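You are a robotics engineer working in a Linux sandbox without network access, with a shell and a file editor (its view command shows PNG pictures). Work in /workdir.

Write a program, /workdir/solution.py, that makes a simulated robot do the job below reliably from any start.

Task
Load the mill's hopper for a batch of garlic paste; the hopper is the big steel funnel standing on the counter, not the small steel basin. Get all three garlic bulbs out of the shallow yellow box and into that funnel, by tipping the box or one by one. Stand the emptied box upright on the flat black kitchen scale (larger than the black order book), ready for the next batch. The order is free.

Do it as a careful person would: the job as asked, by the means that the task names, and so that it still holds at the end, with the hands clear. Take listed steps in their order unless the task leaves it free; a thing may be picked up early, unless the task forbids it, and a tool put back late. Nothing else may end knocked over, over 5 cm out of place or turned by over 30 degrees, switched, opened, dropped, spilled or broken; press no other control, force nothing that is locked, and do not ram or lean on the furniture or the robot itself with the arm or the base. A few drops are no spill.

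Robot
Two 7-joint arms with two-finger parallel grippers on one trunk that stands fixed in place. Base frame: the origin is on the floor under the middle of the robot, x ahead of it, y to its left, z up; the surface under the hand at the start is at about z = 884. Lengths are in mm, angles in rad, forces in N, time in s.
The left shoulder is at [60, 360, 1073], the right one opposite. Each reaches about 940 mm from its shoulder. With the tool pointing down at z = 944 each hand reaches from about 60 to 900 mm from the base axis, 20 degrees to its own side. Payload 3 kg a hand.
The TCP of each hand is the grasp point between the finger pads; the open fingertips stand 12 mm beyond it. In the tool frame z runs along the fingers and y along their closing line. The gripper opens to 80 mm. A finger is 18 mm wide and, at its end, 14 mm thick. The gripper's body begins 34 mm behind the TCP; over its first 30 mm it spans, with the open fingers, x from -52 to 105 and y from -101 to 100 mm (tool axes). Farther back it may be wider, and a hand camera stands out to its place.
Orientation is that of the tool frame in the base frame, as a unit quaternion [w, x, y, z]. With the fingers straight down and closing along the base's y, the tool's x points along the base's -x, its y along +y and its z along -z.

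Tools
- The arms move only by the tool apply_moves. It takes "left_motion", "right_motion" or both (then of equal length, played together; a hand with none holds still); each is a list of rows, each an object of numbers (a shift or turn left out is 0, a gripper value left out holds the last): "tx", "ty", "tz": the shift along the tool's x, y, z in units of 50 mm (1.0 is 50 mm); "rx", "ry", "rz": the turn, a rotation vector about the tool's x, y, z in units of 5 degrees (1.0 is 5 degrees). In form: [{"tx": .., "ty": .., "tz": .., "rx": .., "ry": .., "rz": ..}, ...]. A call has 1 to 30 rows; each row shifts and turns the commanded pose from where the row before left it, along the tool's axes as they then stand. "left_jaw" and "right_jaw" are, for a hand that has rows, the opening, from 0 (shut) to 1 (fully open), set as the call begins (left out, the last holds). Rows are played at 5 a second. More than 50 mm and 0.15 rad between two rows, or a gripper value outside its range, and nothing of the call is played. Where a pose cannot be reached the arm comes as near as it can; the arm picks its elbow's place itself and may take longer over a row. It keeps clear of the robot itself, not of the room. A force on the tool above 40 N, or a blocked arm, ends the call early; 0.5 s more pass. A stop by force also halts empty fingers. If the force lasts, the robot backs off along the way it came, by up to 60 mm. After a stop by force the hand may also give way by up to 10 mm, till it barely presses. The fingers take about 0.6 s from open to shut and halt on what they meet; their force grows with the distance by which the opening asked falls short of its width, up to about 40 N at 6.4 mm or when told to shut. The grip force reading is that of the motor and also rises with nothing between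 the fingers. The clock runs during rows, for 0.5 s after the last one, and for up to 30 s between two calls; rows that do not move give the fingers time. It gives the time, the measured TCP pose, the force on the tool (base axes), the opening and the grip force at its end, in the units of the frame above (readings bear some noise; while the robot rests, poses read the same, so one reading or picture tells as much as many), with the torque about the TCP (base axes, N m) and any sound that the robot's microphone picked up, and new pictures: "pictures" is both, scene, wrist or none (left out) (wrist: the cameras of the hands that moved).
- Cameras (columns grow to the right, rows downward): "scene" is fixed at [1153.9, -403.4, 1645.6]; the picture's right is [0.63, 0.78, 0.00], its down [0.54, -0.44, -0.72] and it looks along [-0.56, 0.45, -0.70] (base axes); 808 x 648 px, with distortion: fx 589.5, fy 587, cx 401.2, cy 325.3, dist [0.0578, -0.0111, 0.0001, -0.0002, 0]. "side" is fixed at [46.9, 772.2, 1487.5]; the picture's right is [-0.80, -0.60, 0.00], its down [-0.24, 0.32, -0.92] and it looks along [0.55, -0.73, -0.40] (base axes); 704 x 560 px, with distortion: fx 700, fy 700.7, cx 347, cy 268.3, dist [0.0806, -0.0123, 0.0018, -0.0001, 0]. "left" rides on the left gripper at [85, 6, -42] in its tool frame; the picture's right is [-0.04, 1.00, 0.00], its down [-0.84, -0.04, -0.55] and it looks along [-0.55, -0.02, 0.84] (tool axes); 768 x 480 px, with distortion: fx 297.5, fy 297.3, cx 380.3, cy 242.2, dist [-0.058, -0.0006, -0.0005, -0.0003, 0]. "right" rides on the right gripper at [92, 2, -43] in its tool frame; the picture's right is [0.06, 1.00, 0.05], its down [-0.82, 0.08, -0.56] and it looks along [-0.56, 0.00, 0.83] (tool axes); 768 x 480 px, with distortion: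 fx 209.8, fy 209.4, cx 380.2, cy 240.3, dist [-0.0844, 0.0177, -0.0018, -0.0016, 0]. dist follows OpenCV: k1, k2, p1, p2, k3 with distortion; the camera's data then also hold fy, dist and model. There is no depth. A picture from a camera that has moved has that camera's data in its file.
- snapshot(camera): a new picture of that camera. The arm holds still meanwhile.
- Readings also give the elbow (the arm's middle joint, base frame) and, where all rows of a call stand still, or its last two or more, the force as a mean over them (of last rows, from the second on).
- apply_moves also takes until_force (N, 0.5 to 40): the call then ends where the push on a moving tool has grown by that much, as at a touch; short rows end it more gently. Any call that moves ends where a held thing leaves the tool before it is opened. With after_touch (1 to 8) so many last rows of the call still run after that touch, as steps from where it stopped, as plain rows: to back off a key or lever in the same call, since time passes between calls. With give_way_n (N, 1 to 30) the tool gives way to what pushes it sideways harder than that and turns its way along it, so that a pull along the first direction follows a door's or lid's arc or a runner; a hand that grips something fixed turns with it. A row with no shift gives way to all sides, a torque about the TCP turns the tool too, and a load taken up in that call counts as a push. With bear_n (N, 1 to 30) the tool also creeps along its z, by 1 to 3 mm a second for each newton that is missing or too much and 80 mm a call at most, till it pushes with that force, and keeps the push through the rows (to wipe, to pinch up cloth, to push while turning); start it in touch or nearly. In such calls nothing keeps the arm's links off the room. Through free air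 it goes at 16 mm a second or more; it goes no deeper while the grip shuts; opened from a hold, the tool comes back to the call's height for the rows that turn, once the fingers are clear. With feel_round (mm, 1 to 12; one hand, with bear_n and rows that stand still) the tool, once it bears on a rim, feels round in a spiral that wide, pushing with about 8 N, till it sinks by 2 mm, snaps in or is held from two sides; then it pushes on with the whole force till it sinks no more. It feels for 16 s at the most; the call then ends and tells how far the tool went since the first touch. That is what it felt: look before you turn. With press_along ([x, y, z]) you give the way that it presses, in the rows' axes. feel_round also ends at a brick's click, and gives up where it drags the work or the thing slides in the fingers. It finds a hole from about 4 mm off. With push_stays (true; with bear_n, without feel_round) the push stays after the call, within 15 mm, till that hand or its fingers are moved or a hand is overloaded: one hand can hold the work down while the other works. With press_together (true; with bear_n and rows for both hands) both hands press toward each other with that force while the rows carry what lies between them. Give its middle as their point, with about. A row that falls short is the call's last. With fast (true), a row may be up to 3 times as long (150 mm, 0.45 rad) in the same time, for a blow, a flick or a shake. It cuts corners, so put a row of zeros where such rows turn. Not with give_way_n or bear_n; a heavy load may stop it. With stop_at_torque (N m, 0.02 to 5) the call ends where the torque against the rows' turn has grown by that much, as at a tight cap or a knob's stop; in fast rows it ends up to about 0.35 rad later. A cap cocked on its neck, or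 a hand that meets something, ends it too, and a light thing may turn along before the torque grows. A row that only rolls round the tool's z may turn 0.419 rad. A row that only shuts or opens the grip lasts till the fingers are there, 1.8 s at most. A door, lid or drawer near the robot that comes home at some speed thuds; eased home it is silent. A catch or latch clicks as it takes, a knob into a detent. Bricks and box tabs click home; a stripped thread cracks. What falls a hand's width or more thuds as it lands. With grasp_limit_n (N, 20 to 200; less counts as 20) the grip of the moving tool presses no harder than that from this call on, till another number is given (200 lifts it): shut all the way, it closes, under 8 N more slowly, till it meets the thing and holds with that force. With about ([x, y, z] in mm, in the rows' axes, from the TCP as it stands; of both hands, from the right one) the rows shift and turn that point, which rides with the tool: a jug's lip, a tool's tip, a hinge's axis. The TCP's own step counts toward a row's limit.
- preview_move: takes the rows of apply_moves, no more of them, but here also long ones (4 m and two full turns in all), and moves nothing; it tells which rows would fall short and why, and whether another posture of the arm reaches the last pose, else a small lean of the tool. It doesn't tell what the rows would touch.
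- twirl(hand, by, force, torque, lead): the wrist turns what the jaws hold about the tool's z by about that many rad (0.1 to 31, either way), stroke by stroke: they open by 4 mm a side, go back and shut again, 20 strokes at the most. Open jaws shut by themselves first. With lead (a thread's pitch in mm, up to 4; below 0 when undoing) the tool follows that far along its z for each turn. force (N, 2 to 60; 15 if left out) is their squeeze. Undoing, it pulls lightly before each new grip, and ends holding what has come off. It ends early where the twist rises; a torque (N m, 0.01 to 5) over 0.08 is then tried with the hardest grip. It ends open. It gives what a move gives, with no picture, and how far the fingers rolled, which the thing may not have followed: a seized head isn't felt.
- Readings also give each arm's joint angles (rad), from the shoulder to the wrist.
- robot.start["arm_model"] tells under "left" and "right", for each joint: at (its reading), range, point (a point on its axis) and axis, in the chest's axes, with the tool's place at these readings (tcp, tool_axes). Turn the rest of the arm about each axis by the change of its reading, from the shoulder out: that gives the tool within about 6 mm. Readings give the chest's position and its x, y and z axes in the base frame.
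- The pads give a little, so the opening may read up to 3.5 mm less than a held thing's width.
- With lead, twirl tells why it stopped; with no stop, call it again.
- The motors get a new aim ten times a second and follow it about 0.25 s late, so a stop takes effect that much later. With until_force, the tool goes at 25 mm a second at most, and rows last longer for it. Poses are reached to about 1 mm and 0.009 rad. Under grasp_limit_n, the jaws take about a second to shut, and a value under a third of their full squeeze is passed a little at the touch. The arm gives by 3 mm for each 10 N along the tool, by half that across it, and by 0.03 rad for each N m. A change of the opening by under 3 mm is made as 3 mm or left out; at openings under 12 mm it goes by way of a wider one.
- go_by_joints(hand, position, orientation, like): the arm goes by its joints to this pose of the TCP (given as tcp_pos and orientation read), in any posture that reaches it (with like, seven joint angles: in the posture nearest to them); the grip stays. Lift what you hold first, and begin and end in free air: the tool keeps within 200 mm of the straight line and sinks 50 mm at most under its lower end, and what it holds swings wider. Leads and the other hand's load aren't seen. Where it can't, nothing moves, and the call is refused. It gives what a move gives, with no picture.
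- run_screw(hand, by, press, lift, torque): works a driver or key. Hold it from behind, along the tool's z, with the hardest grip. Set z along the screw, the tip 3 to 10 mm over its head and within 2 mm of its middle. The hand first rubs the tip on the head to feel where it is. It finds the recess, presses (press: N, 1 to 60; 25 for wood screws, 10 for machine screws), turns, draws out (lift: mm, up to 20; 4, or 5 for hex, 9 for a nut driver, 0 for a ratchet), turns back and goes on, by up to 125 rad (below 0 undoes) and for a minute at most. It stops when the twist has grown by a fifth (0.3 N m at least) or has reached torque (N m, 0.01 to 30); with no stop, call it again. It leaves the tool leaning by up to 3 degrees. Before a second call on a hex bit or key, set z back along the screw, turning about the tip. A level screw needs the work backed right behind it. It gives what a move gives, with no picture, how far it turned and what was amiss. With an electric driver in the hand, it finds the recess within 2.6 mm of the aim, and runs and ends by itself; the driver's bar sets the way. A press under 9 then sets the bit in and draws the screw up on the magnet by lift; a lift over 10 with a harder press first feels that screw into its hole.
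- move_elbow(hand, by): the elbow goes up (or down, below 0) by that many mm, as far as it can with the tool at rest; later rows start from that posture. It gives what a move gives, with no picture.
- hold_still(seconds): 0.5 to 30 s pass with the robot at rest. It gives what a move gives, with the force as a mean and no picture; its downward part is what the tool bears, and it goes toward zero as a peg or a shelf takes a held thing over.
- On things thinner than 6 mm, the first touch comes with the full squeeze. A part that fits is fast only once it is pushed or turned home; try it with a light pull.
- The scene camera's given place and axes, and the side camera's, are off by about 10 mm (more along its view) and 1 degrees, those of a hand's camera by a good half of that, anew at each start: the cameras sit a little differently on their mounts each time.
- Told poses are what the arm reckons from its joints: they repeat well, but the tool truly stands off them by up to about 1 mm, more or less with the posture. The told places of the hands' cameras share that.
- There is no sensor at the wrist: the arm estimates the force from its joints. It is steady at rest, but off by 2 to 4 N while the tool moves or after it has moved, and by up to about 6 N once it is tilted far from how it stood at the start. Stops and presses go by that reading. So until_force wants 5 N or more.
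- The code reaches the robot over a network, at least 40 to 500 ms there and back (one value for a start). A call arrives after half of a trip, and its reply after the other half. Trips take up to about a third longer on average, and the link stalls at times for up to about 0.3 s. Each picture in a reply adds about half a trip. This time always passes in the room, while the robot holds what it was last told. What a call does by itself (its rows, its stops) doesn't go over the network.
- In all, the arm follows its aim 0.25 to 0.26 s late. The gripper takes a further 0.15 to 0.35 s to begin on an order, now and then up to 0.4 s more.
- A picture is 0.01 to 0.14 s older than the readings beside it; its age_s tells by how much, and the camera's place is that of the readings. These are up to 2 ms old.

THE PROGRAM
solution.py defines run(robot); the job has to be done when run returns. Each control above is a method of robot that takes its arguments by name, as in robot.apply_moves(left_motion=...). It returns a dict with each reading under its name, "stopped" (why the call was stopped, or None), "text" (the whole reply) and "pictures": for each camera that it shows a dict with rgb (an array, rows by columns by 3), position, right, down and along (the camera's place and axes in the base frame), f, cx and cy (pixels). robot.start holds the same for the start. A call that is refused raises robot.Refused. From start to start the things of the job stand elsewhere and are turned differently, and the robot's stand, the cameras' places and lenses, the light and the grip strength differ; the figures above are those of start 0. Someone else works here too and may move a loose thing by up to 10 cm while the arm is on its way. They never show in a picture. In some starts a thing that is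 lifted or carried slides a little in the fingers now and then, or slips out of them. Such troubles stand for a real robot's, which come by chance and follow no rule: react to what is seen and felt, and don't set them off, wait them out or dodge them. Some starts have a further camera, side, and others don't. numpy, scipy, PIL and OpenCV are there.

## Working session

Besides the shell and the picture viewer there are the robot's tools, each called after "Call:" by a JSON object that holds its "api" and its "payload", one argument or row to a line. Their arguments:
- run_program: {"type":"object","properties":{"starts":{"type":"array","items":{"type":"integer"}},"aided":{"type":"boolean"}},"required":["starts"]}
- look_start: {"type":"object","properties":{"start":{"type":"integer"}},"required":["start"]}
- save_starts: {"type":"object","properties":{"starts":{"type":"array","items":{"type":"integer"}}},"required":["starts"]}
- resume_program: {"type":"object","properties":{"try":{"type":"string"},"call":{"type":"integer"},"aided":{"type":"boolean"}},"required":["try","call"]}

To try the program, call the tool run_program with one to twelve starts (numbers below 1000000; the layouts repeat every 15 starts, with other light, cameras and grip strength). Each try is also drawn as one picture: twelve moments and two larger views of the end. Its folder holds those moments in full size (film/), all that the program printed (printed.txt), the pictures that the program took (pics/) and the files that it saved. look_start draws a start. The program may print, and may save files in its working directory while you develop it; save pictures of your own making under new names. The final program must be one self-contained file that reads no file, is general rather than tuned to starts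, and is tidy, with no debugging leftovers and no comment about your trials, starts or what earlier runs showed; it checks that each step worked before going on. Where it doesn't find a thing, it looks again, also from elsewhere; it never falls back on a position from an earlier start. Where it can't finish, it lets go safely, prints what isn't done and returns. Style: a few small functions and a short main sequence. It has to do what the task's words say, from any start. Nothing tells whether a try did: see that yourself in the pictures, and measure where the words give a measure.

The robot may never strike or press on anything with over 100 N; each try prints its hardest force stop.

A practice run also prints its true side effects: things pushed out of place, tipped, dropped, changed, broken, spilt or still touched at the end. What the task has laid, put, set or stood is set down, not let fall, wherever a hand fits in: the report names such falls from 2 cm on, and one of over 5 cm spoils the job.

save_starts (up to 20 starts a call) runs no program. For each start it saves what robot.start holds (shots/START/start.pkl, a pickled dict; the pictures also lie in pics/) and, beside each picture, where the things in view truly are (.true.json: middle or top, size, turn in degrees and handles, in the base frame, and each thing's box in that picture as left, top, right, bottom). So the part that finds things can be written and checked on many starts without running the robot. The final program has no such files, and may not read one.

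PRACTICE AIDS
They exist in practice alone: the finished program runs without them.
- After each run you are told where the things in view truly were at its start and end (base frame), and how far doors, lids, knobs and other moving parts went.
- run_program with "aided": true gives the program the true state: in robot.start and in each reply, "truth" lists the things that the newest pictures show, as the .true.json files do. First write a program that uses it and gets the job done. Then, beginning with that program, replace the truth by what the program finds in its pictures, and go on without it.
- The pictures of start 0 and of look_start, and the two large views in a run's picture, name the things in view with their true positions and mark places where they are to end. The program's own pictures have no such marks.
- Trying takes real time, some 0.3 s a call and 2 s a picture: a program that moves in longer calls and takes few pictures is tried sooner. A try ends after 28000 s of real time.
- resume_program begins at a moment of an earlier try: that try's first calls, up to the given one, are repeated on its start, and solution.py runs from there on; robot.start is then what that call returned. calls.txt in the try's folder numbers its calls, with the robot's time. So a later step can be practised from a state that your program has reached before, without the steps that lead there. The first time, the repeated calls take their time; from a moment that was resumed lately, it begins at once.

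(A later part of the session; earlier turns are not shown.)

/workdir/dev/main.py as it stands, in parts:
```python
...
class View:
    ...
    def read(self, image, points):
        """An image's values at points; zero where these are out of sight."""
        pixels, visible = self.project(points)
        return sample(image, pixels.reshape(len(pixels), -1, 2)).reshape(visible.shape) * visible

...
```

```bash
cd /workdir; wc -l dev/main.py; sed -n 1,400p dev/main.py
```

```text
784 dev/main.py
"""Put three garlic bulbs into the mill's hopper and stand their box on the scale.

Things are found by matching their outlines with the edges in the pictures.  A survey
of the counter fits the outlines and the cameras' mounts together; each thing is then
looked at again as the hand goes to it.  When a step fails its check, the hand puts
back what it holds and the work goes on from a new survey.

Lengths are in mm, angles in rad.  A hand's pose is (x, y, z, yaw, roll, pitch); the
angles are zero with the fingers straight down and the camera on the robot's side.
"""
from contextlib import suppress
from dataclasses import dataclass
from itertools import product

import cv2
import numpy as np
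from scipy import ndimage
from scipy.optimize import least_squares
from scipy.spatial.transform import Rotation

UP = np.array([0.0, 0.0, 1.0])
DOWN = Rotation.from_euler("y", np.pi)
SIDE = {"left": 1, "right": -1}
BULBS = 3
ATTEMPTS = 9

CELL = 2.5          # grain of the top views in which outlines are searched
FAINT, CLEAR = 0.4, 0.5     # share of an outline that a picture has to show
MOUNT_DOUBT = np.array([4, 4, 7, 0.007, 0.007, 0.007])      # twice that for a fixed camera

MAX_STRETCH = 703   # from the shoulder to the wrist
MAX_TWIST = 2.55    # of the last joint from the middle of its range
TRAVEL_HEIGHT = 190     # over the counter: above the things on it, below its lamps
SURVEY_HEIGHT = 235
CARRY_HEIGHT = 80       # of the hand that holds the box
SURVEY = [(470, 180, 0, 0.0, -0.35, 0.2), (600, 280, 0, 0.3, -0.2, -0.3),
          (600, 0, 0, 1.0, -0.4, 0.0), (700, 100, 0, -0.3, 0.0, -0.1),
          (680, 200, 0, -1.6, -0.2, -0.2)]      # for the left hand; the right one mirrors them
PARK = (290, 470, 0, -1.2, 0, 0)


class Trouble(Exception):
    """A step has not gone as it should."""


def check(condition, complaint):
    if not condition:
        raise Trouble(complaint)


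def unit(angle):
    return np.stack([np.cos(angle), np.sin(angle), np.zeros_like(angle)], -1)


def normed(vectors):
    return vectors / (np.linalg.norm(vectors, axis=-1, keepdims=True) + 1e-9)


def apart(a, b):
    """Level distance."""
    return np.hypot(a[..., 0] - b[..., 0], a[..., 1] - b[..., 1])


def wrap(angle, period=2 * np.pi):
    return (angle + period / 2) % period - period / 2


def grid(*axes):
    return np.stack(np.meshgrid(*axes, indexing="ij"), -1)


# ---------------------------------------------------------------- things

@dataclass(frozen=True)
class Kind:
    name: str
    half: tuple     # usual half length and half width of the outline
    corner: float   # radius of its corners
    height: float   # of the outline over the thing's foot
    top: float      # of the whole thing
    mix: tuple      # weights of red, green and blue under which the thing stands out
    doubt: tuple    # how far a fit may readily change each of a Thing's values

    round = property(lambda self: self.corner in self.half)


BOX = Kind("box", (110, 75), 8, 31, 31, (0.5, 0.5, -1), (5, 5, 5, 0.05, 0, 0, 0.03, 0.03))
SCALE = Kind("scale", (110, 85), 21, 17, 18, (-0.33,) * 3, (2, 2, 0, 0.03, 0, 0, 0, 0))
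HOPPER = Kind("hopper", (84.5, 84.5), 84.5, 111, 111, (0.33,) * 3, (3, 3, 0, 0, 0, 0, 0, 0))
BULB = Kind("bulb", (27, 26), 26, 15, 52, (0, 0, 1), (5, 5, 3, 0, 0, 0, 0, 0))
WALL = 4            # thickness of the box's walls and floor


class Thing:
    """An outline in space: middle, yaw, half length and width, and its slopes along both."""

    def __init__(self, kind, centre, yaw=0.0, half=None, slopes=(0, 0)):
        self.kind = kind
        self.values = np.r_[centre, float(yaw), kind.half if half is None else half, slopes]

    centre = property(lambda self: self.values[:3])
    yaw = property(lambda self: self.values[3])
    half = property(lambda self: self.values[4:6])
    slopes = property(lambda self: self.values[6:])
    foot = property(lambda self: self.values[2] - self.kind.height)

    def moved(self, shift=0.0, turn=0.0):
        return Thing(self.kind, self.centre + shift, self.yaw + turn, self.half, self.slopes)

    def axes(self):
        return unit(self.yaw + np.array([0, np.pi / 2])) + np.outer(self.slopes, UP)

    def level_with_rim(self, point):
        """The point of the outline's plane that lies over or under a point."""
        return self.centre + self.axes()[:, :2] @ (point - self.centre)[:2] @ self.axes()

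    def outside(self, points):
        """How far points lie outside the outline, seen from above."""
        if self.kind.round:
            return apart(points, self.centre) - self.half.mean()
        return (abs((points - self.centre)[..., :2] @ self.axes()[:, :2].T) - self.half).max(-1)

    def outline(self, eye=None):
        """Points round the outline, their outward normals and its axis; a bulb's faces the eye."""
        ring = unit(np.arange(48) * np.pi / 24)[:, :2]
        ring = self.half * (ring if self.kind.round else 1.1 * np.sin(ring * np.pi / 2))
        core = ring.clip(self.kind.corner - self.half, self.half - self.kind.corner)
        normals, axes = normed(ring - core), self.axes()
        if self.kind is BULB and eye is not None:
            sight = normed(eye - self.centre)
            level = unit(np.arctan2(sight[0], -sight[1]))
            axes = np.array([level, np.cross(sight, level)])
        return self.centre + (core + self.kind.corner * normals) @ axes, normals @ axes, np.cross(*axes)


def along_with(pose, before, after):
    """A pose taken along as another goes from before to after; a thing's values count as poses."""
    turn = wrap(after[3] - before[3])
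    point = after[:3] + Rotation.from_euler("z", turn).apply(pose[:3] - before[:3])
    return np.r_[point, pose[3] + turn, pose[4:]]


# ---------------------------------------------------------------- seeing

def sample(image, pixels):
    return cv2.remap(image, pixels.astype(np.float32), None, cv2.INTER_LINEAR)


def blur(image, sigma):
    return cv2.GaussianBlur(image, (0, 0), sigma)


class View:
    """A picture, its camera and the correction of that camera's mount (shift and turn)."""

    def __init__(self, picture, mount, fingertip=None):
        self.picture, self.mount, self.rgb = picture, mount, picture["rgb"]
        self.eye = np.asarray(picture["position"], float)
        self.axes = np.array([picture["right"], picture["down"], picture["along"]])
        self.lowest = np.inf
        if fingertip is not None:
            _, down, along = self.axes @ (fingertip - self.eye)
            self.lowest = down / along
        colours = self.rgb[::4, ::4].reshape(-1, 3) + 1.0
        self.cast = np.median(colours / colours.mean(1, keepdims=True), 0).astype(np.float32)
        hsv = cv2.cvtColor(blur(self.rgb, 1) / self.cast / 255, cv2.COLOR_RGB2HSV)
        self.yellow = cv2.inRange(hsv, (44, 0.3, 0.15), (76, 1, 2)) // 255
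        self.covered = cv2.dilate(self.yellow, np.ones((9, 9)))
        for contour in cv2.findContours(self.yellow, cv2.RETR_EXTERNAL, cv2.CHAIN_APPROX_SIMPLE)[0]:
            cv2.fillConvexPoly(self.covered, cv2.convexHull(contour), 1)
        self.details = {}

    def project(self, points):
        """Pixels of points, and whether they are in the picture and clear of the own fingers."""
        axes = cv2.Rodrigues(self.mount[3:])[0] @ self.axes
        local = (points - self.eye) @ axes.T + self.mount[:3]
        x, y = np.moveaxis(local[..., :2] / np.maximum(local[..., 2:], 1), -1, 0).clip(-2, 2)
        camera = self.picture
        k1, k2, p1, p2, k3 = camera.get("dist", np.zeros(5))
        r = x * x + y * y
        gain = 1 + r * (k1 + r * (k2 + r * k3)) + 2 * p1 * y + 2 * p2 * x
        u = camera["cx"] + camera["f"] * (x * gain + p2 * r)
        v = camera["cy"] + camera.get("fy", camera["f"]) * (y * gain + p1 * r)
        rows, columns = self.yellow.shape
        inside = (u > 4) & (u < columns - 5) & (v > 4) & (v < rows - 5)
        return np.stack([u, v], -1), inside & (r < 2.8) & (y < self.lowest)

    def read(self, image, points):
        """An image's values at points; zero where these are out of sight."""
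        pixels, visible = self.project(points)
        return sample(image, pixels.reshape(len(pixels), -1, 2)).reshape(visible.shape) * visible

    def sight(self, kind, points):
        """Like project, for the outline of a kind: the box may hide the scale."""
        pixels, visible = self.project(points)
        if kind is SCALE:
            visible &= self.read(self.covered, points) == 0
        return pixels, visible

    def detail(self, kind):
        """The picture in a kind's colour mix, without grain, soft shadows and glare."""
        if kind not in self.details:
            mixed = self.rgb @ (np.float32(kind.mix) / self.cast)
            self.details[kind] = blur(mixed, 1) - blur(mixed, 5)
        return self.details[kind]


def edges(thing, view, band):
    """The best edge within band pixels of each outline point.

    Gives the points' pixels and normals, the edges' offsets along these (nan where
    there is none) and which points are in sight.  The near rims of the box and the
    scale don't count as in sight, since they merge with the walls below them.
    """
    points, normals, axis = thing.outline(view.eye)
    pixels, visible = view.sight(thing.kind, points)
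    if not thing.kind.round:
        visible &= (normals * (view.eye - points)).sum(1) < 8
    tangent = normed(view.project(points + np.cross(axis, normals))[0] - pixels)[:, None]
    outward = tangent[..., ::-1] * [-1, 1]
    offsets = np.linspace(-band, band, 61)
    line, image = pixels[:, None] + offsets[:, None] * outward, view.detail(thing.kind)
    across = sample(image, line - outward) - sample(image, line + outward)
    askew = abs(sample(image, line - tangent) - sample(image, line + tangent))
    strength = abs(across) if thing.kind.round else across
    best = (strength * (1 - 0.4 * (offsets / band) ** 2)).argmax(1)
    sharp = (strength - 1.5 * askew)[np.arange(len(best)), best] > 2
    return pixels, outward[:, 0], np.where(visible & sharp, offsets[best], np.nan), visible


def support(thing, views):
    """For each view the share of the outline that lies on edges, best view first."""
    shares = []
    for view in views:
        millimetre = view.picture["f"] / np.linalg.norm(view.eye - thing.centre)
        slack = 1 + millimetre * (3 if thing.kind is BULB else 1)
        _, _, offsets, visible = edges(thing, view, 2.5 * slack)
        shares.append((abs(offsets) < slack).sum() / (visible.sum() + 10))
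    return np.sort(shares)[::-1]


def merit(thing, views):
    """The support of all views in one figure, in which a good view outweighs several poor ones."""
    return np.linalg.norm(support(thing, views))


def fit(things, views, bands=(10, 4), doubt=None, mounts=None):
    """Draw outlines, and the given camera mounts, onto the edges within ever narrower bands."""
    mounts = mounts or {}
    unknowns = [thing.values for thing in things] + list(mounts.values())
    start = np.concatenate([thing.values for thing in things] + [np.zeros(6) for _ in mounts])
    spread = np.concatenate([doubt or thing.kind.doubt for thing in things]
                            + [MOUNT_DOUBT * (1 if name in SIDE else 2) for name in mounts]) + 1e-6

    def misfit(change, targets, tolerance):
        parts = np.split(start + change * spread, np.cumsum([len(u) for u in unknowns]))
        for unknown, part in zip(unknowns, parts):
            unknown[:] = part
        gaps = [((view.project(thing.outline(view.eye)[0])[0] - pixels) * outward).sum(1) - offsets
                for thing, view, pixels, outward, offsets in targets]
        gaps = np.nan_to_num(np.ravel(gaps)) / tolerance
        return np.r_[tolerance * np.sign(gaps) * np.sqrt(np.log1p(gaps ** 2)), change]

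    for band in bands:
        targets = [(thing, view, *edges(thing, view, band)[:3]) for thing in things for view in views]
        targets = [target for target in targets if np.isfinite(target[-1]).sum() > 5]
        change = (np.concatenate(unknowns) - start) / spread
        result = least_squares(misfit, change, args=(targets, band / 5), max_nfev=10, xtol=1e-3)
        misfit(result.x, targets, 1)


def directions(vectors, kind):
    """Edge directions in a form whose dot product tells how well two agree.

    Steel and garlic may be lighter or darker than their ground, so only the line counts.
    """
    x, y = vectors[..., 0], vectors[..., 1]
    lines = [x * x - y * y, 2 * x * y]
    return np.stack(lines if kind.round else lines + [2 * x, 2 * y], -1).astype(np.float32)


def top_view(kind, view, cells):
    """The edge directions of a picture, laid onto a level grid of cells."""
    pixels, visible = view.sight(kind, cells)
    fall = -np.stack(np.gradient(blur(sample(view.detail(kind), pixels), 0.7)), -1)
    fall *= (visible / np.sqrt(blur((fall ** 2).sum(-1), 3) + 2))[..., None]
    if not kind.round:
        fall[(normed(fall) * (view.eye - cells)[..., :2]).sum(-1) > 40] = 0
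    return blur(directions(fall, kind), 1.5)


def search(thing, views, reach, count=3):
    """The likeliest places of an outline within reach of where it is, fitted, the best first."""
    rim, steps = int(np.hypot(*thing.half) / CELL) + 1, int(reach / CELL)
    span = CELL * np.arange(-steps - rim, steps + rim + 1)
    cells = thing.centre + grid(span, span, [0])[:, :, 0]
    field = sum(top_view(thing.kind, view, cells) for view in views)
    turns = [0] if thing.kind.round else np.arange(-reach, reach + 1, 35) / 350
    scores = []
    for turn in turns:
        points, normals, _ = thing.moved(turn=turn).outline()
        rows, columns, _ = np.round((points - thing.centre) / CELL).astype(int).T + rim
        stencil = np.zeros_like(field[:2 * rim + 1, :2 * rim + 1])
        stencil[rows, columns] = directions(normals, thing.kind)
        scores.append(cv2.matchTemplate(field, stencil, cv2.TM_CCORR))
    best, turn = np.max(scores, 0), np.take(turns, np.argmax(scores, 0))
    peaks = np.argwhere(best == ndimage.maximum_filter(best, 21))
    peaks = peaks[np.argsort(-best[tuple(peaks.T)])[:count]]
    found = [thing.moved(CELL * np.array([i - steps, j - steps, 0]), turn[i, j]) for i, j in peaks]
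    for guess in found:
        fit([guess], views)
    return sorted(found, key=lambda guess: -merit(guess, views))


def follow(thing, views):
    """A thing as the views show it now: where it was, unless another place fits clearly better."""
    same = thing.moved()
    fit([same], views)
    other = search(thing, views, 35 if thing.kind is BULB else 140)[0]
    return other if merit(other, views) > 1.1 * merit(same, views) else same


def yellow_patch(views):
    """The box's rough place: where the pictures agree on a yellow patch of its shape."""
    cells = grid(np.arange(150, 1200, 12), np.arange(-700, 700, 12), np.arange(750, 1050, 10))
    looks = np.array([view.read(view.yellow + 1, cells) for view in views])
    votes = np.float32((looks == 2).sum(0) / ((looks > 0).sum(0) + 1))
    span = np.arange(-168, 169, 12)
    around = grid(span, span, [0])[:, :, 0]
    shapes = [Thing(BOX, np.zeros(3), turn) for turn in np.arange(0, np.pi, 0.15)]
    scores = np.array([cv2.filter2D(votes, -1, (box.outside(around) < 0) - 0.4) for box in shapes])
    turn, *cell = np.unravel_index(scores.argmax(), scores.shape)
    return shapes[turn].moved(cells[tuple(cell)] + UP * BOX.height / 3)


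def face_display(scale, views):
    """The scale's outline, turned so that its length points at the display and the tare button."""
    patch = (grid(np.linspace(0.7, 0.86, 5), np.linspace(-0.3, 0.3, 9)) * scale.half) @ scale.axes()
    ahead, behind = np.array([[np.median(view.read(view.rgb[..., 1], scale.centre + end * patch))
                               for view in views] for end in (1, -1)])
    votes = np.sign(ahead - behind)[ahead * behind > 0]
    return scale.moved(turn=np.pi * (votes.sum() < 0))


def find_all(views, mounts):
    """Box, scale and hopper, wherever they stand; corrects the cameras' mounts as well."""
    for mount in mounts.values():
        mount[:] = 0
    box = yellow_patch(views)
    fit([box], views, (50, 25, 12, 6), (30, 30, 30, 0.3, 1, 1, 0, 0), mounts)
    middle = np.array([650, 0, box.foot])
    scale, hopper = (search(Thing(kind, middle + UP * kind.height), views, 560)[0]
                     for kind in (SCALE, HOPPER))
    fit([box, scale, hopper], views, (12, 6, 3), (30, 30, 30, 0.3, 5, 5, 0, 0), mounts)
    for thing in box, scale, hopper:
        likely = np.allclose(thing.half, thing.kind.half, 0.1) and abs(thing.foot - box.foot) < 12
        check(likely and support(thing, views)[2] > CLEAR, f"the {thing.kind.name} is not in sight")
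    return box, face_display(scale, views), hopper


def is_pale(bulb, views):
    """Whether most views of a bulb's place show something far whiter than the room."""
    core = bulb.centre + grid([-8, 0, 8], [-8, 0, 8], [15])
    blues = np.array([np.median(view.read(view.rgb[..., 2], core)) / np.median(view.rgb[..., 2])
                      for view in views])
    return (blues > 1.5).sum() > (blues > 0).sum() / 2


def find_bulbs(floor, views, reach):
    """Pale round things of a bulb's size, within reach of a point on the surface they lie on."""
    return [bulb for bulb in search(Thing(BULB, floor + UP * BULB.height), views, reach, 8)
            if support(bulb, views)[1] > FAINT and is_pale(bulb, views)]


# ---------------------------------------------------------------- moving

def tool_axes(pose):
    return Rotation.from_euler("ZXY", pose[3:]) * DOWN


def mirrored(hand, pose):
    return np.multiply(pose, [1, SIDE[hand], 1, SIDE[hand], SIDE[hand], 1])


def raised(pose, rise):
    """A pose drawn back along the fingers till it is that much higher."""
    fingers = tool_axes(pose).apply(UP)
    return np.r_[pose[:3] + fingers * rise / fingers[2], pose[3:]]


def from_shoulder(hand, point):
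    return point[:3] - [60, 360 * SIDE[hand], 1073]


def bearing(hand, point):
    x, y, _ = from_shoulder(hand, point)
    return np.arctan2(y, x)


def twist(hand, pose):
```

```bash
cd /workdir; sed -n 400,800p dev/main.py
```

```text
def twist(hand, pose):
    return pose[3] - bearing(hand, pose) + SIDE[hand] * np.pi / 4


def untwisted(hand, pose):
    """The same pose, with the yaw counted as the arm's last joint gets there."""
    return np.r_[pose[:3], pose[3] + wrap(twist(hand, pose)) - twist(hand, pose), pose[4:]]


def in_reach(hand, pose):
    """The wrist lies 207 mm behind the TCP and 88 mm off the tool's axis, toward the shoulder."""
    fingers = tool_axes(pose).apply(UP)
    arm = from_shoulder(hand, pose) - 207 * fingers
    stretch = np.hypot(arm @ fingers, np.linalg.norm(np.cross(arm, fingers)) - 88)
    return stretch < MAX_STRETCH and abs(twist(hand, pose)) < MAX_TWIST


def leaning(hand, pose, span):
    """A pose leant outward as far as the arm needs, and raised so that nothing within span sinks."""
    outward = bearing(hand, pose) - pose[3]
    poses = [pose + lean * np.array([0, 0, span, 0, np.sin(outward), -np.cos(outward)])
             for lean in np.arange(0, 0.7, 0.03)]
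    return next((leant for leant in poses if in_reach(hand, leant)), pose)


def rows_along(poses, step):
    """Rows for apply_moves that lead through poses by at most step mm, or its like in turn."""
    path = poses[:1]
    for a, b in zip(poses, poses[1:]):
        length = max(np.linalg.norm((b - a)[:3]), 360 * np.linalg.norm((b - a)[3:]))
        path += list(np.linspace(a, b, int(length / step) + 2)[1:])
    rows = []
    for a, b in zip(path, path[1:]):
        back = tool_axes(a).inv()
        row = np.r_[back.apply((b - a)[:3]) / 50, (back * tool_axes(b)).as_rotvec(degrees=True) / 5]
        rows.append(dict(zip(("tx", "ty", "tz", "rx", "ry", "rz"), row.tolist())))
    return rows + [{}]


class Arms:
    """The robot's cameras and its hands, of which one works at a time."""

    def __init__(self, robot):
        self.robot, self.now = robot, robot.start
        self.mounts = {name: np.zeros(6) for name in robot.start["pictures"]}
        self.fixed_cameras = [name for name in self.mounts if name not in SIDE]
        self.hand = "right"
        self.held = self.taken_at = None
        self.counter = yellow_patch(self.views(robot.start)).foot

    pose = property(lambda self: self.pose_of(self.hand))
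    opening = property(lambda self: self.now[f"{self.hand}_opening"])

    def pose_of(self, hand):
        axes = Rotation.from_quat(np.roll(self.now[f"{hand}_orientation"], -1))
        return untwisted(hand, np.r_[self.now[f"{hand}_tcp_pos"], (axes * DOWN.inv()).as_euler("ZXY")])

    def views(self, reply):
        tip = {BULB: [25, 0, 27], BOX: [0, 0, -10], None: [9, 0, 18]}[self.held]
        tips = {hand: self.pose_of(hand)[:3] + tool_axes(self.pose_of(hand)).apply(tip) for hand in SIDE}
        return [View(picture, self.mounts[name], tips.get(name))
                for name, picture in reply["pictures"].items()]

    def look(self, *cameras):
        cameras = cameras or [self.hand, *self.fixed_cameras]
        return [self.views(self.robot.snapshot(camera=camera))[0] for camera in cameras]

    def play(self, rows, jaw=None, **options):
        """Play rows; gives the reason if they are stopped."""
        if jaw is not None:
            options[f"{self.hand}_jaw"] = min(jaw / 80, 1)
        for first in range(0, len(rows), 30):
            options[f"{self.hand}_motion"] = rows[first:first + 30]
            try:
                self.now = self.robot.apply_moves(**options)
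            except self.robot.Refused as refusal:
                raise Trouble(f"a move was refused: {refusal}") from refusal
            if self.now["stopped"]:
                break
        return self.now["stopped"]

    def move(self, *poses, jaw=None):
        stopped = self.play(rows_along([self.pose, *poses], 22 if self.held else 45), jaw)
        check(not stopped, stopped)
        check(np.linalg.norm((self.pose - poses[-1])[:3]) < 10, "the arm fell short")

    def lower(self, pose):
        """Go gently toward a pose; tells whether something was touched on the way."""
        return bool(self.play(rows_along([self.pose, pose], 4), until_force=7))

    def travel(self, pose, jaw=None, height=TRAVEL_HEIGHT):
        """Go to a safe height and on at it till the hand is over a pose."""
        height, span = (CARRY_HEIGHT, np.hypot(*BOX.half)) if self.held is BOX else (height, 0)
        now, then = self.pose[2] - self.counter, pose[2] - self.counter
        start, end = raised(self.pose, np.clip(now, height, SURVEY_HEIGHT) - now), raised(pose, height - then)
        self.move(*(leaning(self.hand, pose, span) for pose in np.linspace(start, end, 4)), jaw=jaw)

    def visit(self, place):
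        """Go to a place high over the counter, given as for the left hand."""
        pose = mirrored(self.hand, place)
        pose[2] = self.counter + SURVEY_HEIGHT
        self.travel(pose, height=SURVEY_HEIGHT)

    def use(self, hand):
        if hand != self.hand:
            self.visit(PARK)
            self.hand = hand

    def grip(self, kind, force):
        self.play([{}] * 6, jaw=0, grasp_limit_n=force)
        least, most = (35, 70) if kind is BULB else (1, 3 * WALL)
        check(least < self.opening < most, f"the fingers missed the {kind.name}")
        self.held, self.taken_at = kind, self.pose

    def release(self):
        """Open the fingers a little and draw them out upward."""
        self.held = None
        self.play([{}] * 4, jaw=max(self.opening + 10, 25))
        self.move(raised(self.pose, 25))
        self.travel(self.pose)

    def put_back(self):
        """Return what the hand still holds to where it was taken, and get clear."""
        with suppress(Trouble):
            if self.held and self.opening > 1:
                self.travel(self.taken_at)
                self.move(raised(self.taken_at, 30))
                self.lower(self.taken_at)
        with suppress(Trouble):
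            self.release()


# ---------------------------------------------------------------- the work

class Bench:
    """What is known of the things on the counter."""

    def __init__(self):
        self.box = self.scale = self.hopper = self.first_views = None
        self.bulbs = []     # those that lie outside the hopper
        self.loaded = 0
        self.chance = np.random.default_rng(0)
        self.troubles = 0

    def shift_box(self, box):
        for bulb in self.bulbs:
            if self.box.outside(bulb.centre) < 0:
                bulb.values = along_with(bulb.values, self.box.values, box.values)
        self.box = box

    def box_places(self):
        """The box across the scale, either way round, leaving the display and the button free."""
        spot = self.scale.centre - 0.11 * self.scale.half[0] * unit(self.scale.yaw)
        spot[2] = self.scale.foot + SCALE.top + BOX.height
        return [Thing(BOX, spot, self.scale.yaw + turn, self.box.half) for turn in (np.pi / 2, -np.pi / 2)]

    def box_is_placed(self):
        place = self.box_places()[0]
        return (apart(self.box.centre, place.centre) < 10 and abs(self.box.foot - place.foot) < 7
                and abs(wrap(self.box.yaw - place.yaw, np.pi)) < 0.1 and abs(self.box.slopes).max() < 0.06)

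    def undone(self):
        left = max(BULBS - self.loaded, len(self.bulbs))
        missing = [f"{left} of the bulbs not in the hopper"] * (left > 0)
        return missing + ["the box not on the scale"] * (not (self.box and self.box_is_placed()))

    def clearances(self, pose, jaw, things):
        """The room between each thing and the open hand, at a pose."""
        fingers = grid([-9, 9], np.outer([-1, 1], [jaw / 2, jaw / 2 + 14]).ravel(), [12])
        body = grid(np.linspace(-52, 105, 7), np.linspace(-101, 101, 9), [-34, -90])
        points = pose[:3] + tool_axes(pose).apply(np.r_[fingers.reshape(-1, 3), body.reshape(-1, 3)])
        rooms = [points[:, 2].min() - self.scale.foot]
        for thing in things:
            beside, over = thing.outside(points), points[:, 2] - thing.foot - thing.kind.top
            if thing.kind is BOX and thing.outside(pose[:3]) < 0:
                beside = -beside - WALL
            rooms.append(np.maximum(beside, over).min())
        return np.array(rooms)

    def cheapest(self, options, complaint):
        """The option with the least cost; after troubles chance has a say, to try other ways."""
        check(options, complaint)
        return min(options, key=lambda option: option[0] + 2 * self.troubles * self.chance.random())[1:]


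def crowding(rooms):
    return (np.maximum(8 - rooms, 0) ** 2).sum()


def survey(arms, bench):
    """Look over the counter with all cameras, each time from other places, and find the things."""
    views = []
    for hand in SIDE:
        arms.use(hand)
        for place in SURVEY:
            aside = bench.chance.uniform(-1, 1, 6) * [50, 50, 0, 0.3, 0, 0] * (bench.troubles > 0)
            arms.visit(place + aside)
            views += arms.look(hand)
    arms.visit(PARK)
    views += arms.look(*SIDE, *arms.fixed_cameras)
    if arms.taken_at is None:
        views += arms.views(arms.robot.start) * (bench.first_views is None)
        bench.first_views = bench.first_views or views
        bench.box, bench.scale, bench.hopper = find_all(views, arms.mounts)
        arms.counter = bench.box.foot
    else:
        rough = yellow_patch(views)
        box = Thing(BOX, rough.centre, rough.yaw, bench.box.half)
        fit([box], views, (30, 15))
        bench.box, bench.scale, bench.hopper = (follow(t, views) for t in (box, bench.scale, bench.hopper))
        check(support(bench.box, views)[1] > CLEAR, "the box is not in sight")
    bench.bulbs = loose_bulbs(bench, views)


def loose_bulbs(bench, views):
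    """The bulbs in the box and, after a trouble, any that have come to lie on the counter."""
    floor = bench.box.centre + UP * (WALL - BOX.height)
    found = [bulb for bulb in find_bulbs(floor, views, 115) if bench.box.outside(bulb.centre) < 0]
    for rise in (0, 12, 24) if bench.troubles and len(found) < BULBS else ():
        found += [bulb for bulb in find_bulbs(np.array([650, 0, bench.scale.foot + rise]), views, 560)
                  if support(bulb, views)[2] > CLEAR or not is_pale(bulb, bench.first_views)]
    return [bulb for i, bulb in enumerate(found) if apart(bulb.centre, bench.hopper.centre) > 55
            and all(other.outside(bulb.centre) > 10 for other in found[:i])][:BULBS]


def confirm(thing, views):
    """A thing as the views show it, provided that it is still about where it was."""
    seen = follow(thing, views)
    check(apart(seen.centre, thing.centre) < 15 and abs(seen.yaw - thing.yaw) < 0.1
          and merit(seen, views) > FAINT, f"the {thing.kind.name} is not seen in its place")
    return seen


def approach(arms, thing, grasp, jaw):
    """Bring the open fingers down round a thing, looking at it twice on the way."""
    arms.travel(grasp, jaw)
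    for rise in 65, 35:
        seen = confirm(thing, arms.look())
        seen.values[2] = thing.values[2]
        grasp, thing = along_with(grasp, thing.values, seen.values), seen
        arms.move(raised(grasp, rise))
    arms.lower(grasp)
    check(arms.pose[2] < grasp[2] + 8, f"the hand met something over the {thing.kind.name}")
    return thing


def drop_pose(bench, hand):
    """Where the next bulb is let go: beside the others, as deep as the hand's body allows."""
    ahead, depth = ((0, 29), (18, 29), (-24, 19))[min(bench.loaded, 2)]
    yaw = bearing(hand, bench.hopper.centre)
    point = bench.hopper.centre + ahead * unit(yaw) - depth * UP
    return leaning(hand, np.r_[point, yaw, 0, 0], 1.1 * bench.hopper.half[0])


def bulb_grasps(bench, bulb):
    """The ways to take a bulb, as (cost, hand, pose, jaw), with a hand that reaches the hopper."""
    floor = max(bench.scale.foot, bulb.foot - 8)
    if bench.box.outside(bulb.centre) < 0:
        floor = bench.box.level_with_rim(bulb.centre)[2] - BOX.height + WALL
    around = [bench.box, bench.scale, bench.hopper] + [other for other in bench.bulbs if other is not bulb]
    drops = {hand: drop_pose(bench, hand) for hand in SIDE}
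    hands = [hand for hand in SIDE if in_reach(hand, drops[hand])]
    options = []
    for pitch, (jaw, aside) in product((0, -0.2, 0.2, -0.4, 0.4), ((72, 0), (61, 0), (61, 12), (61, -12))):
        price = 100 * abs(pitch) + 72 - jaw + 2 * abs(aside)
        if any(option[0] < price for option in options):
            continue
        for hand, yaw in product(hands, bench.box.yaw + np.arange(32) * np.pi / 16):
            pose = untwisted(hand, np.r_[(bulb.centre + aside * unit(yaw))[:2], floor + 25, yaw, 0, pitch])
            rooms = bench.clearances(pose, jaw, around)
            if in_reach(hand, pose) and rooms.min() > -3:
                effort = 100 * abs(drops[hand][5]) + abs(pose[3] - drops[hand][3])
                options.append((price + effort + crowding(rooms), hand, pose, jaw))
    return options


def load_bulb(arms, bench):
    """Take the bulb that is easiest to get and let it go inside the hopper."""
    options = [(*option, bulb) for bulb in bench.bulbs for option in bulb_grasps(bench, bulb)]
    hand, grasp, jaw, bulb = bench.cheapest(options, "no hand can get a bulb to the hopper")
    arms.use(hand)
    approach(arms, bulb, grasp, jaw)
    arms.grip(BULB, force=20)
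    arms.travel(drop_pose(bench, hand))
    bench.hopper = confirm(bench.hopper, arms.look())
    drop = drop_pose(bench, hand)
    arms.move(raised(drop, 30))
    arms.lower(drop)
    check(arms.opening > 35, "the bulb slipped out")
    arms.release()
    bench.bulbs.remove(bulb)
    bench.loaded += 1
    bench.hopper = confirm(bench.hopper, arms.look())


def box_grasps(bench):
    """The ways to take the box by a wall onto the scale, as (cost, hand, pose, turn)."""
    box, options = bench.box, []
    for hand, wall, along, flip, pitch, place in product(
            SIDE, box.yaw + np.arange(4) * np.pi / 2, (0, 25, -25, 50, -50), (1, -1),
            (0, 0.18, -0.18), bench.box_places()):
        lever = abs(box.axes() @ unit(wall)) @ box.half - WALL / 2
        point = box.level_with_rim(box.centre + lever * unit(wall) + along * unit(wall + np.pi / 2))
        grasp = untwisted(hand, np.r_[point - 7 * UP, wall + flip * np.pi / 2, 0, pitch])
        way = np.linspace(grasp, along_with(grasp, box.values, place.values), 5)
        if all(in_reach(hand, pose) for pose in way):
            rooms = np.concatenate([bench.clearances(grasp, 30, [bench.scale, *bench.bulbs])]
                                   + [bench.clearances(pose, 30, [bench.hopper]) for pose in way])
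            spans = [np.hypot(*from_shoulder(hand, pose)[:2]) for pose in way]
            strain = max(0, 330 - min(spans)) + max(0, max(spans) - 740)
            turn = way[-1, 3] - grasp[3]
            effort = 10 * abs(turn) + 3 * max(abs(twist(hand, pose)) for pose in way) + strain / 2
            options.append((crowding(rooms) + effort + lever + abs(along) + 300 * abs(pitch), hand, grasp, turn))
    return options


def carry_box(arms, bench, goal):
    """Take the held box over to a pose of the hand, swerving where it would brush the hopper."""
    for pose in np.linspace(arms.pose, goal, 8)[1:-1]:
        values = along_with(bench.box.values, arms.taken_at, pose)
        lack = bench.hopper.half[0] + 10 - Thing(BOX, values[:3], values[3]).outside(bench.hopper.centre)
        if lack > 0:
            pose[:2] += 1.5 * lack * normed(values[:2] - bench.hopper.centre[:2])
            arms.travel(pose)
    arms.travel(goal)


def place_box(arms, bench):
    """Carry the box low onto the scale, set it down by touch and see from above how it stands."""
    hand, grasp, turn = bench.cheapest(box_grasps(bench), "no hand can get the box to the scale")
    arms.use(hand)
    bench.shift_box(approach(arms, bench.box, grasp, jaw=30))
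    arms.grip(BOX, force=200)
    carry_box(arms, bench, np.r_[bench.scale.centre, grasp[3] + turn, grasp[4:]])   # half the scale shows
    bench.scale = confirm(bench.scale, arms.look())
    place = min(bench.box_places(), key=lambda place: abs(wrap(place.yaw - bench.box.yaw - turn)))
    goal = along_with(arms.taken_at, bench.box.values, place.values)
    arms.travel(goal)
    check(arms.lower(raised(goal, -12)) and arms.opening > 1, "the box has not come to rest on the scale")
    arms.release()
    bench.shift_box(place)
    inspect_box(arms, bench)


def inspect_box(arms, bench):
    """See from right above that the box stands level in its place on the scale."""
    yaw = bearing(arms.hand, bench.box.centre)
    yaw += wrap(bench.box.yaw - yaw, np.pi)
    arms.travel(leaning(arms.hand, np.r_[bench.box.centre + 10 * unit(yaw), yaw, 0, 0], 0))
    views = arms.look()
    bench.shift_box(follow(bench.box, views))
    bench.scale = confirm(bench.scale, views)
    check(bench.box_is_placed(), "the box does not stand in its place")


def work(arms, bench):
    survey(arms, bench)
    handy = all(any(pose[5] == 0 and cost < 40 for cost, _, pose, _ in bulb_grasps(bench, bulb))
                for bulb in bench.bulbs)
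    if not handy and not bench.box_is_placed():
        place_box(arms, bench)
    while bench.bulbs:
        load_bulb(arms, bench)
    if bench.box_is_placed():
        inspect_box(arms, bench)
    else:
        place_box(arms, bench)
    check(bench.loaded >= BULBS, "a bulb is not in sight")


def run(robot):
    arms, bench = Arms(robot), Bench()
    while bench.troubles < ATTEMPTS:
        try:
            work(arms, bench)
            break
        except Trouble as trouble:
            print("Trouble:", trouble)
            bench.troubles += 1
            if arms.held is BULB and arms.opening < 1 and bench.hopper.outside(arms.pose) < 0:
                bench.loaded += 1
            arms.put_back()
    with suppress(Trouble):
        arms.visit(PARK)
    print("Not done: " + ", ".join(bench.undone()) if bench.undone() else "Done.")
```

```bash
cd /workdir; cp dev/main.py solution.py; awk '{print length}' solution.py | sort -n | tail -5; python -m pyflakes solution.py 2>&1 | head; python -c "import ast;ast.parse(open('solution.py').read())"; md5sum solution.py; ls
```

```text
107
107
107
110
113
python3.13: No module named pyflakes
24f943c035adac0641102a1b4cb62224  solution.py
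dev
lamp.py
montage.py
pics
runs
shots
solution.py
start0
tr.py
v
```

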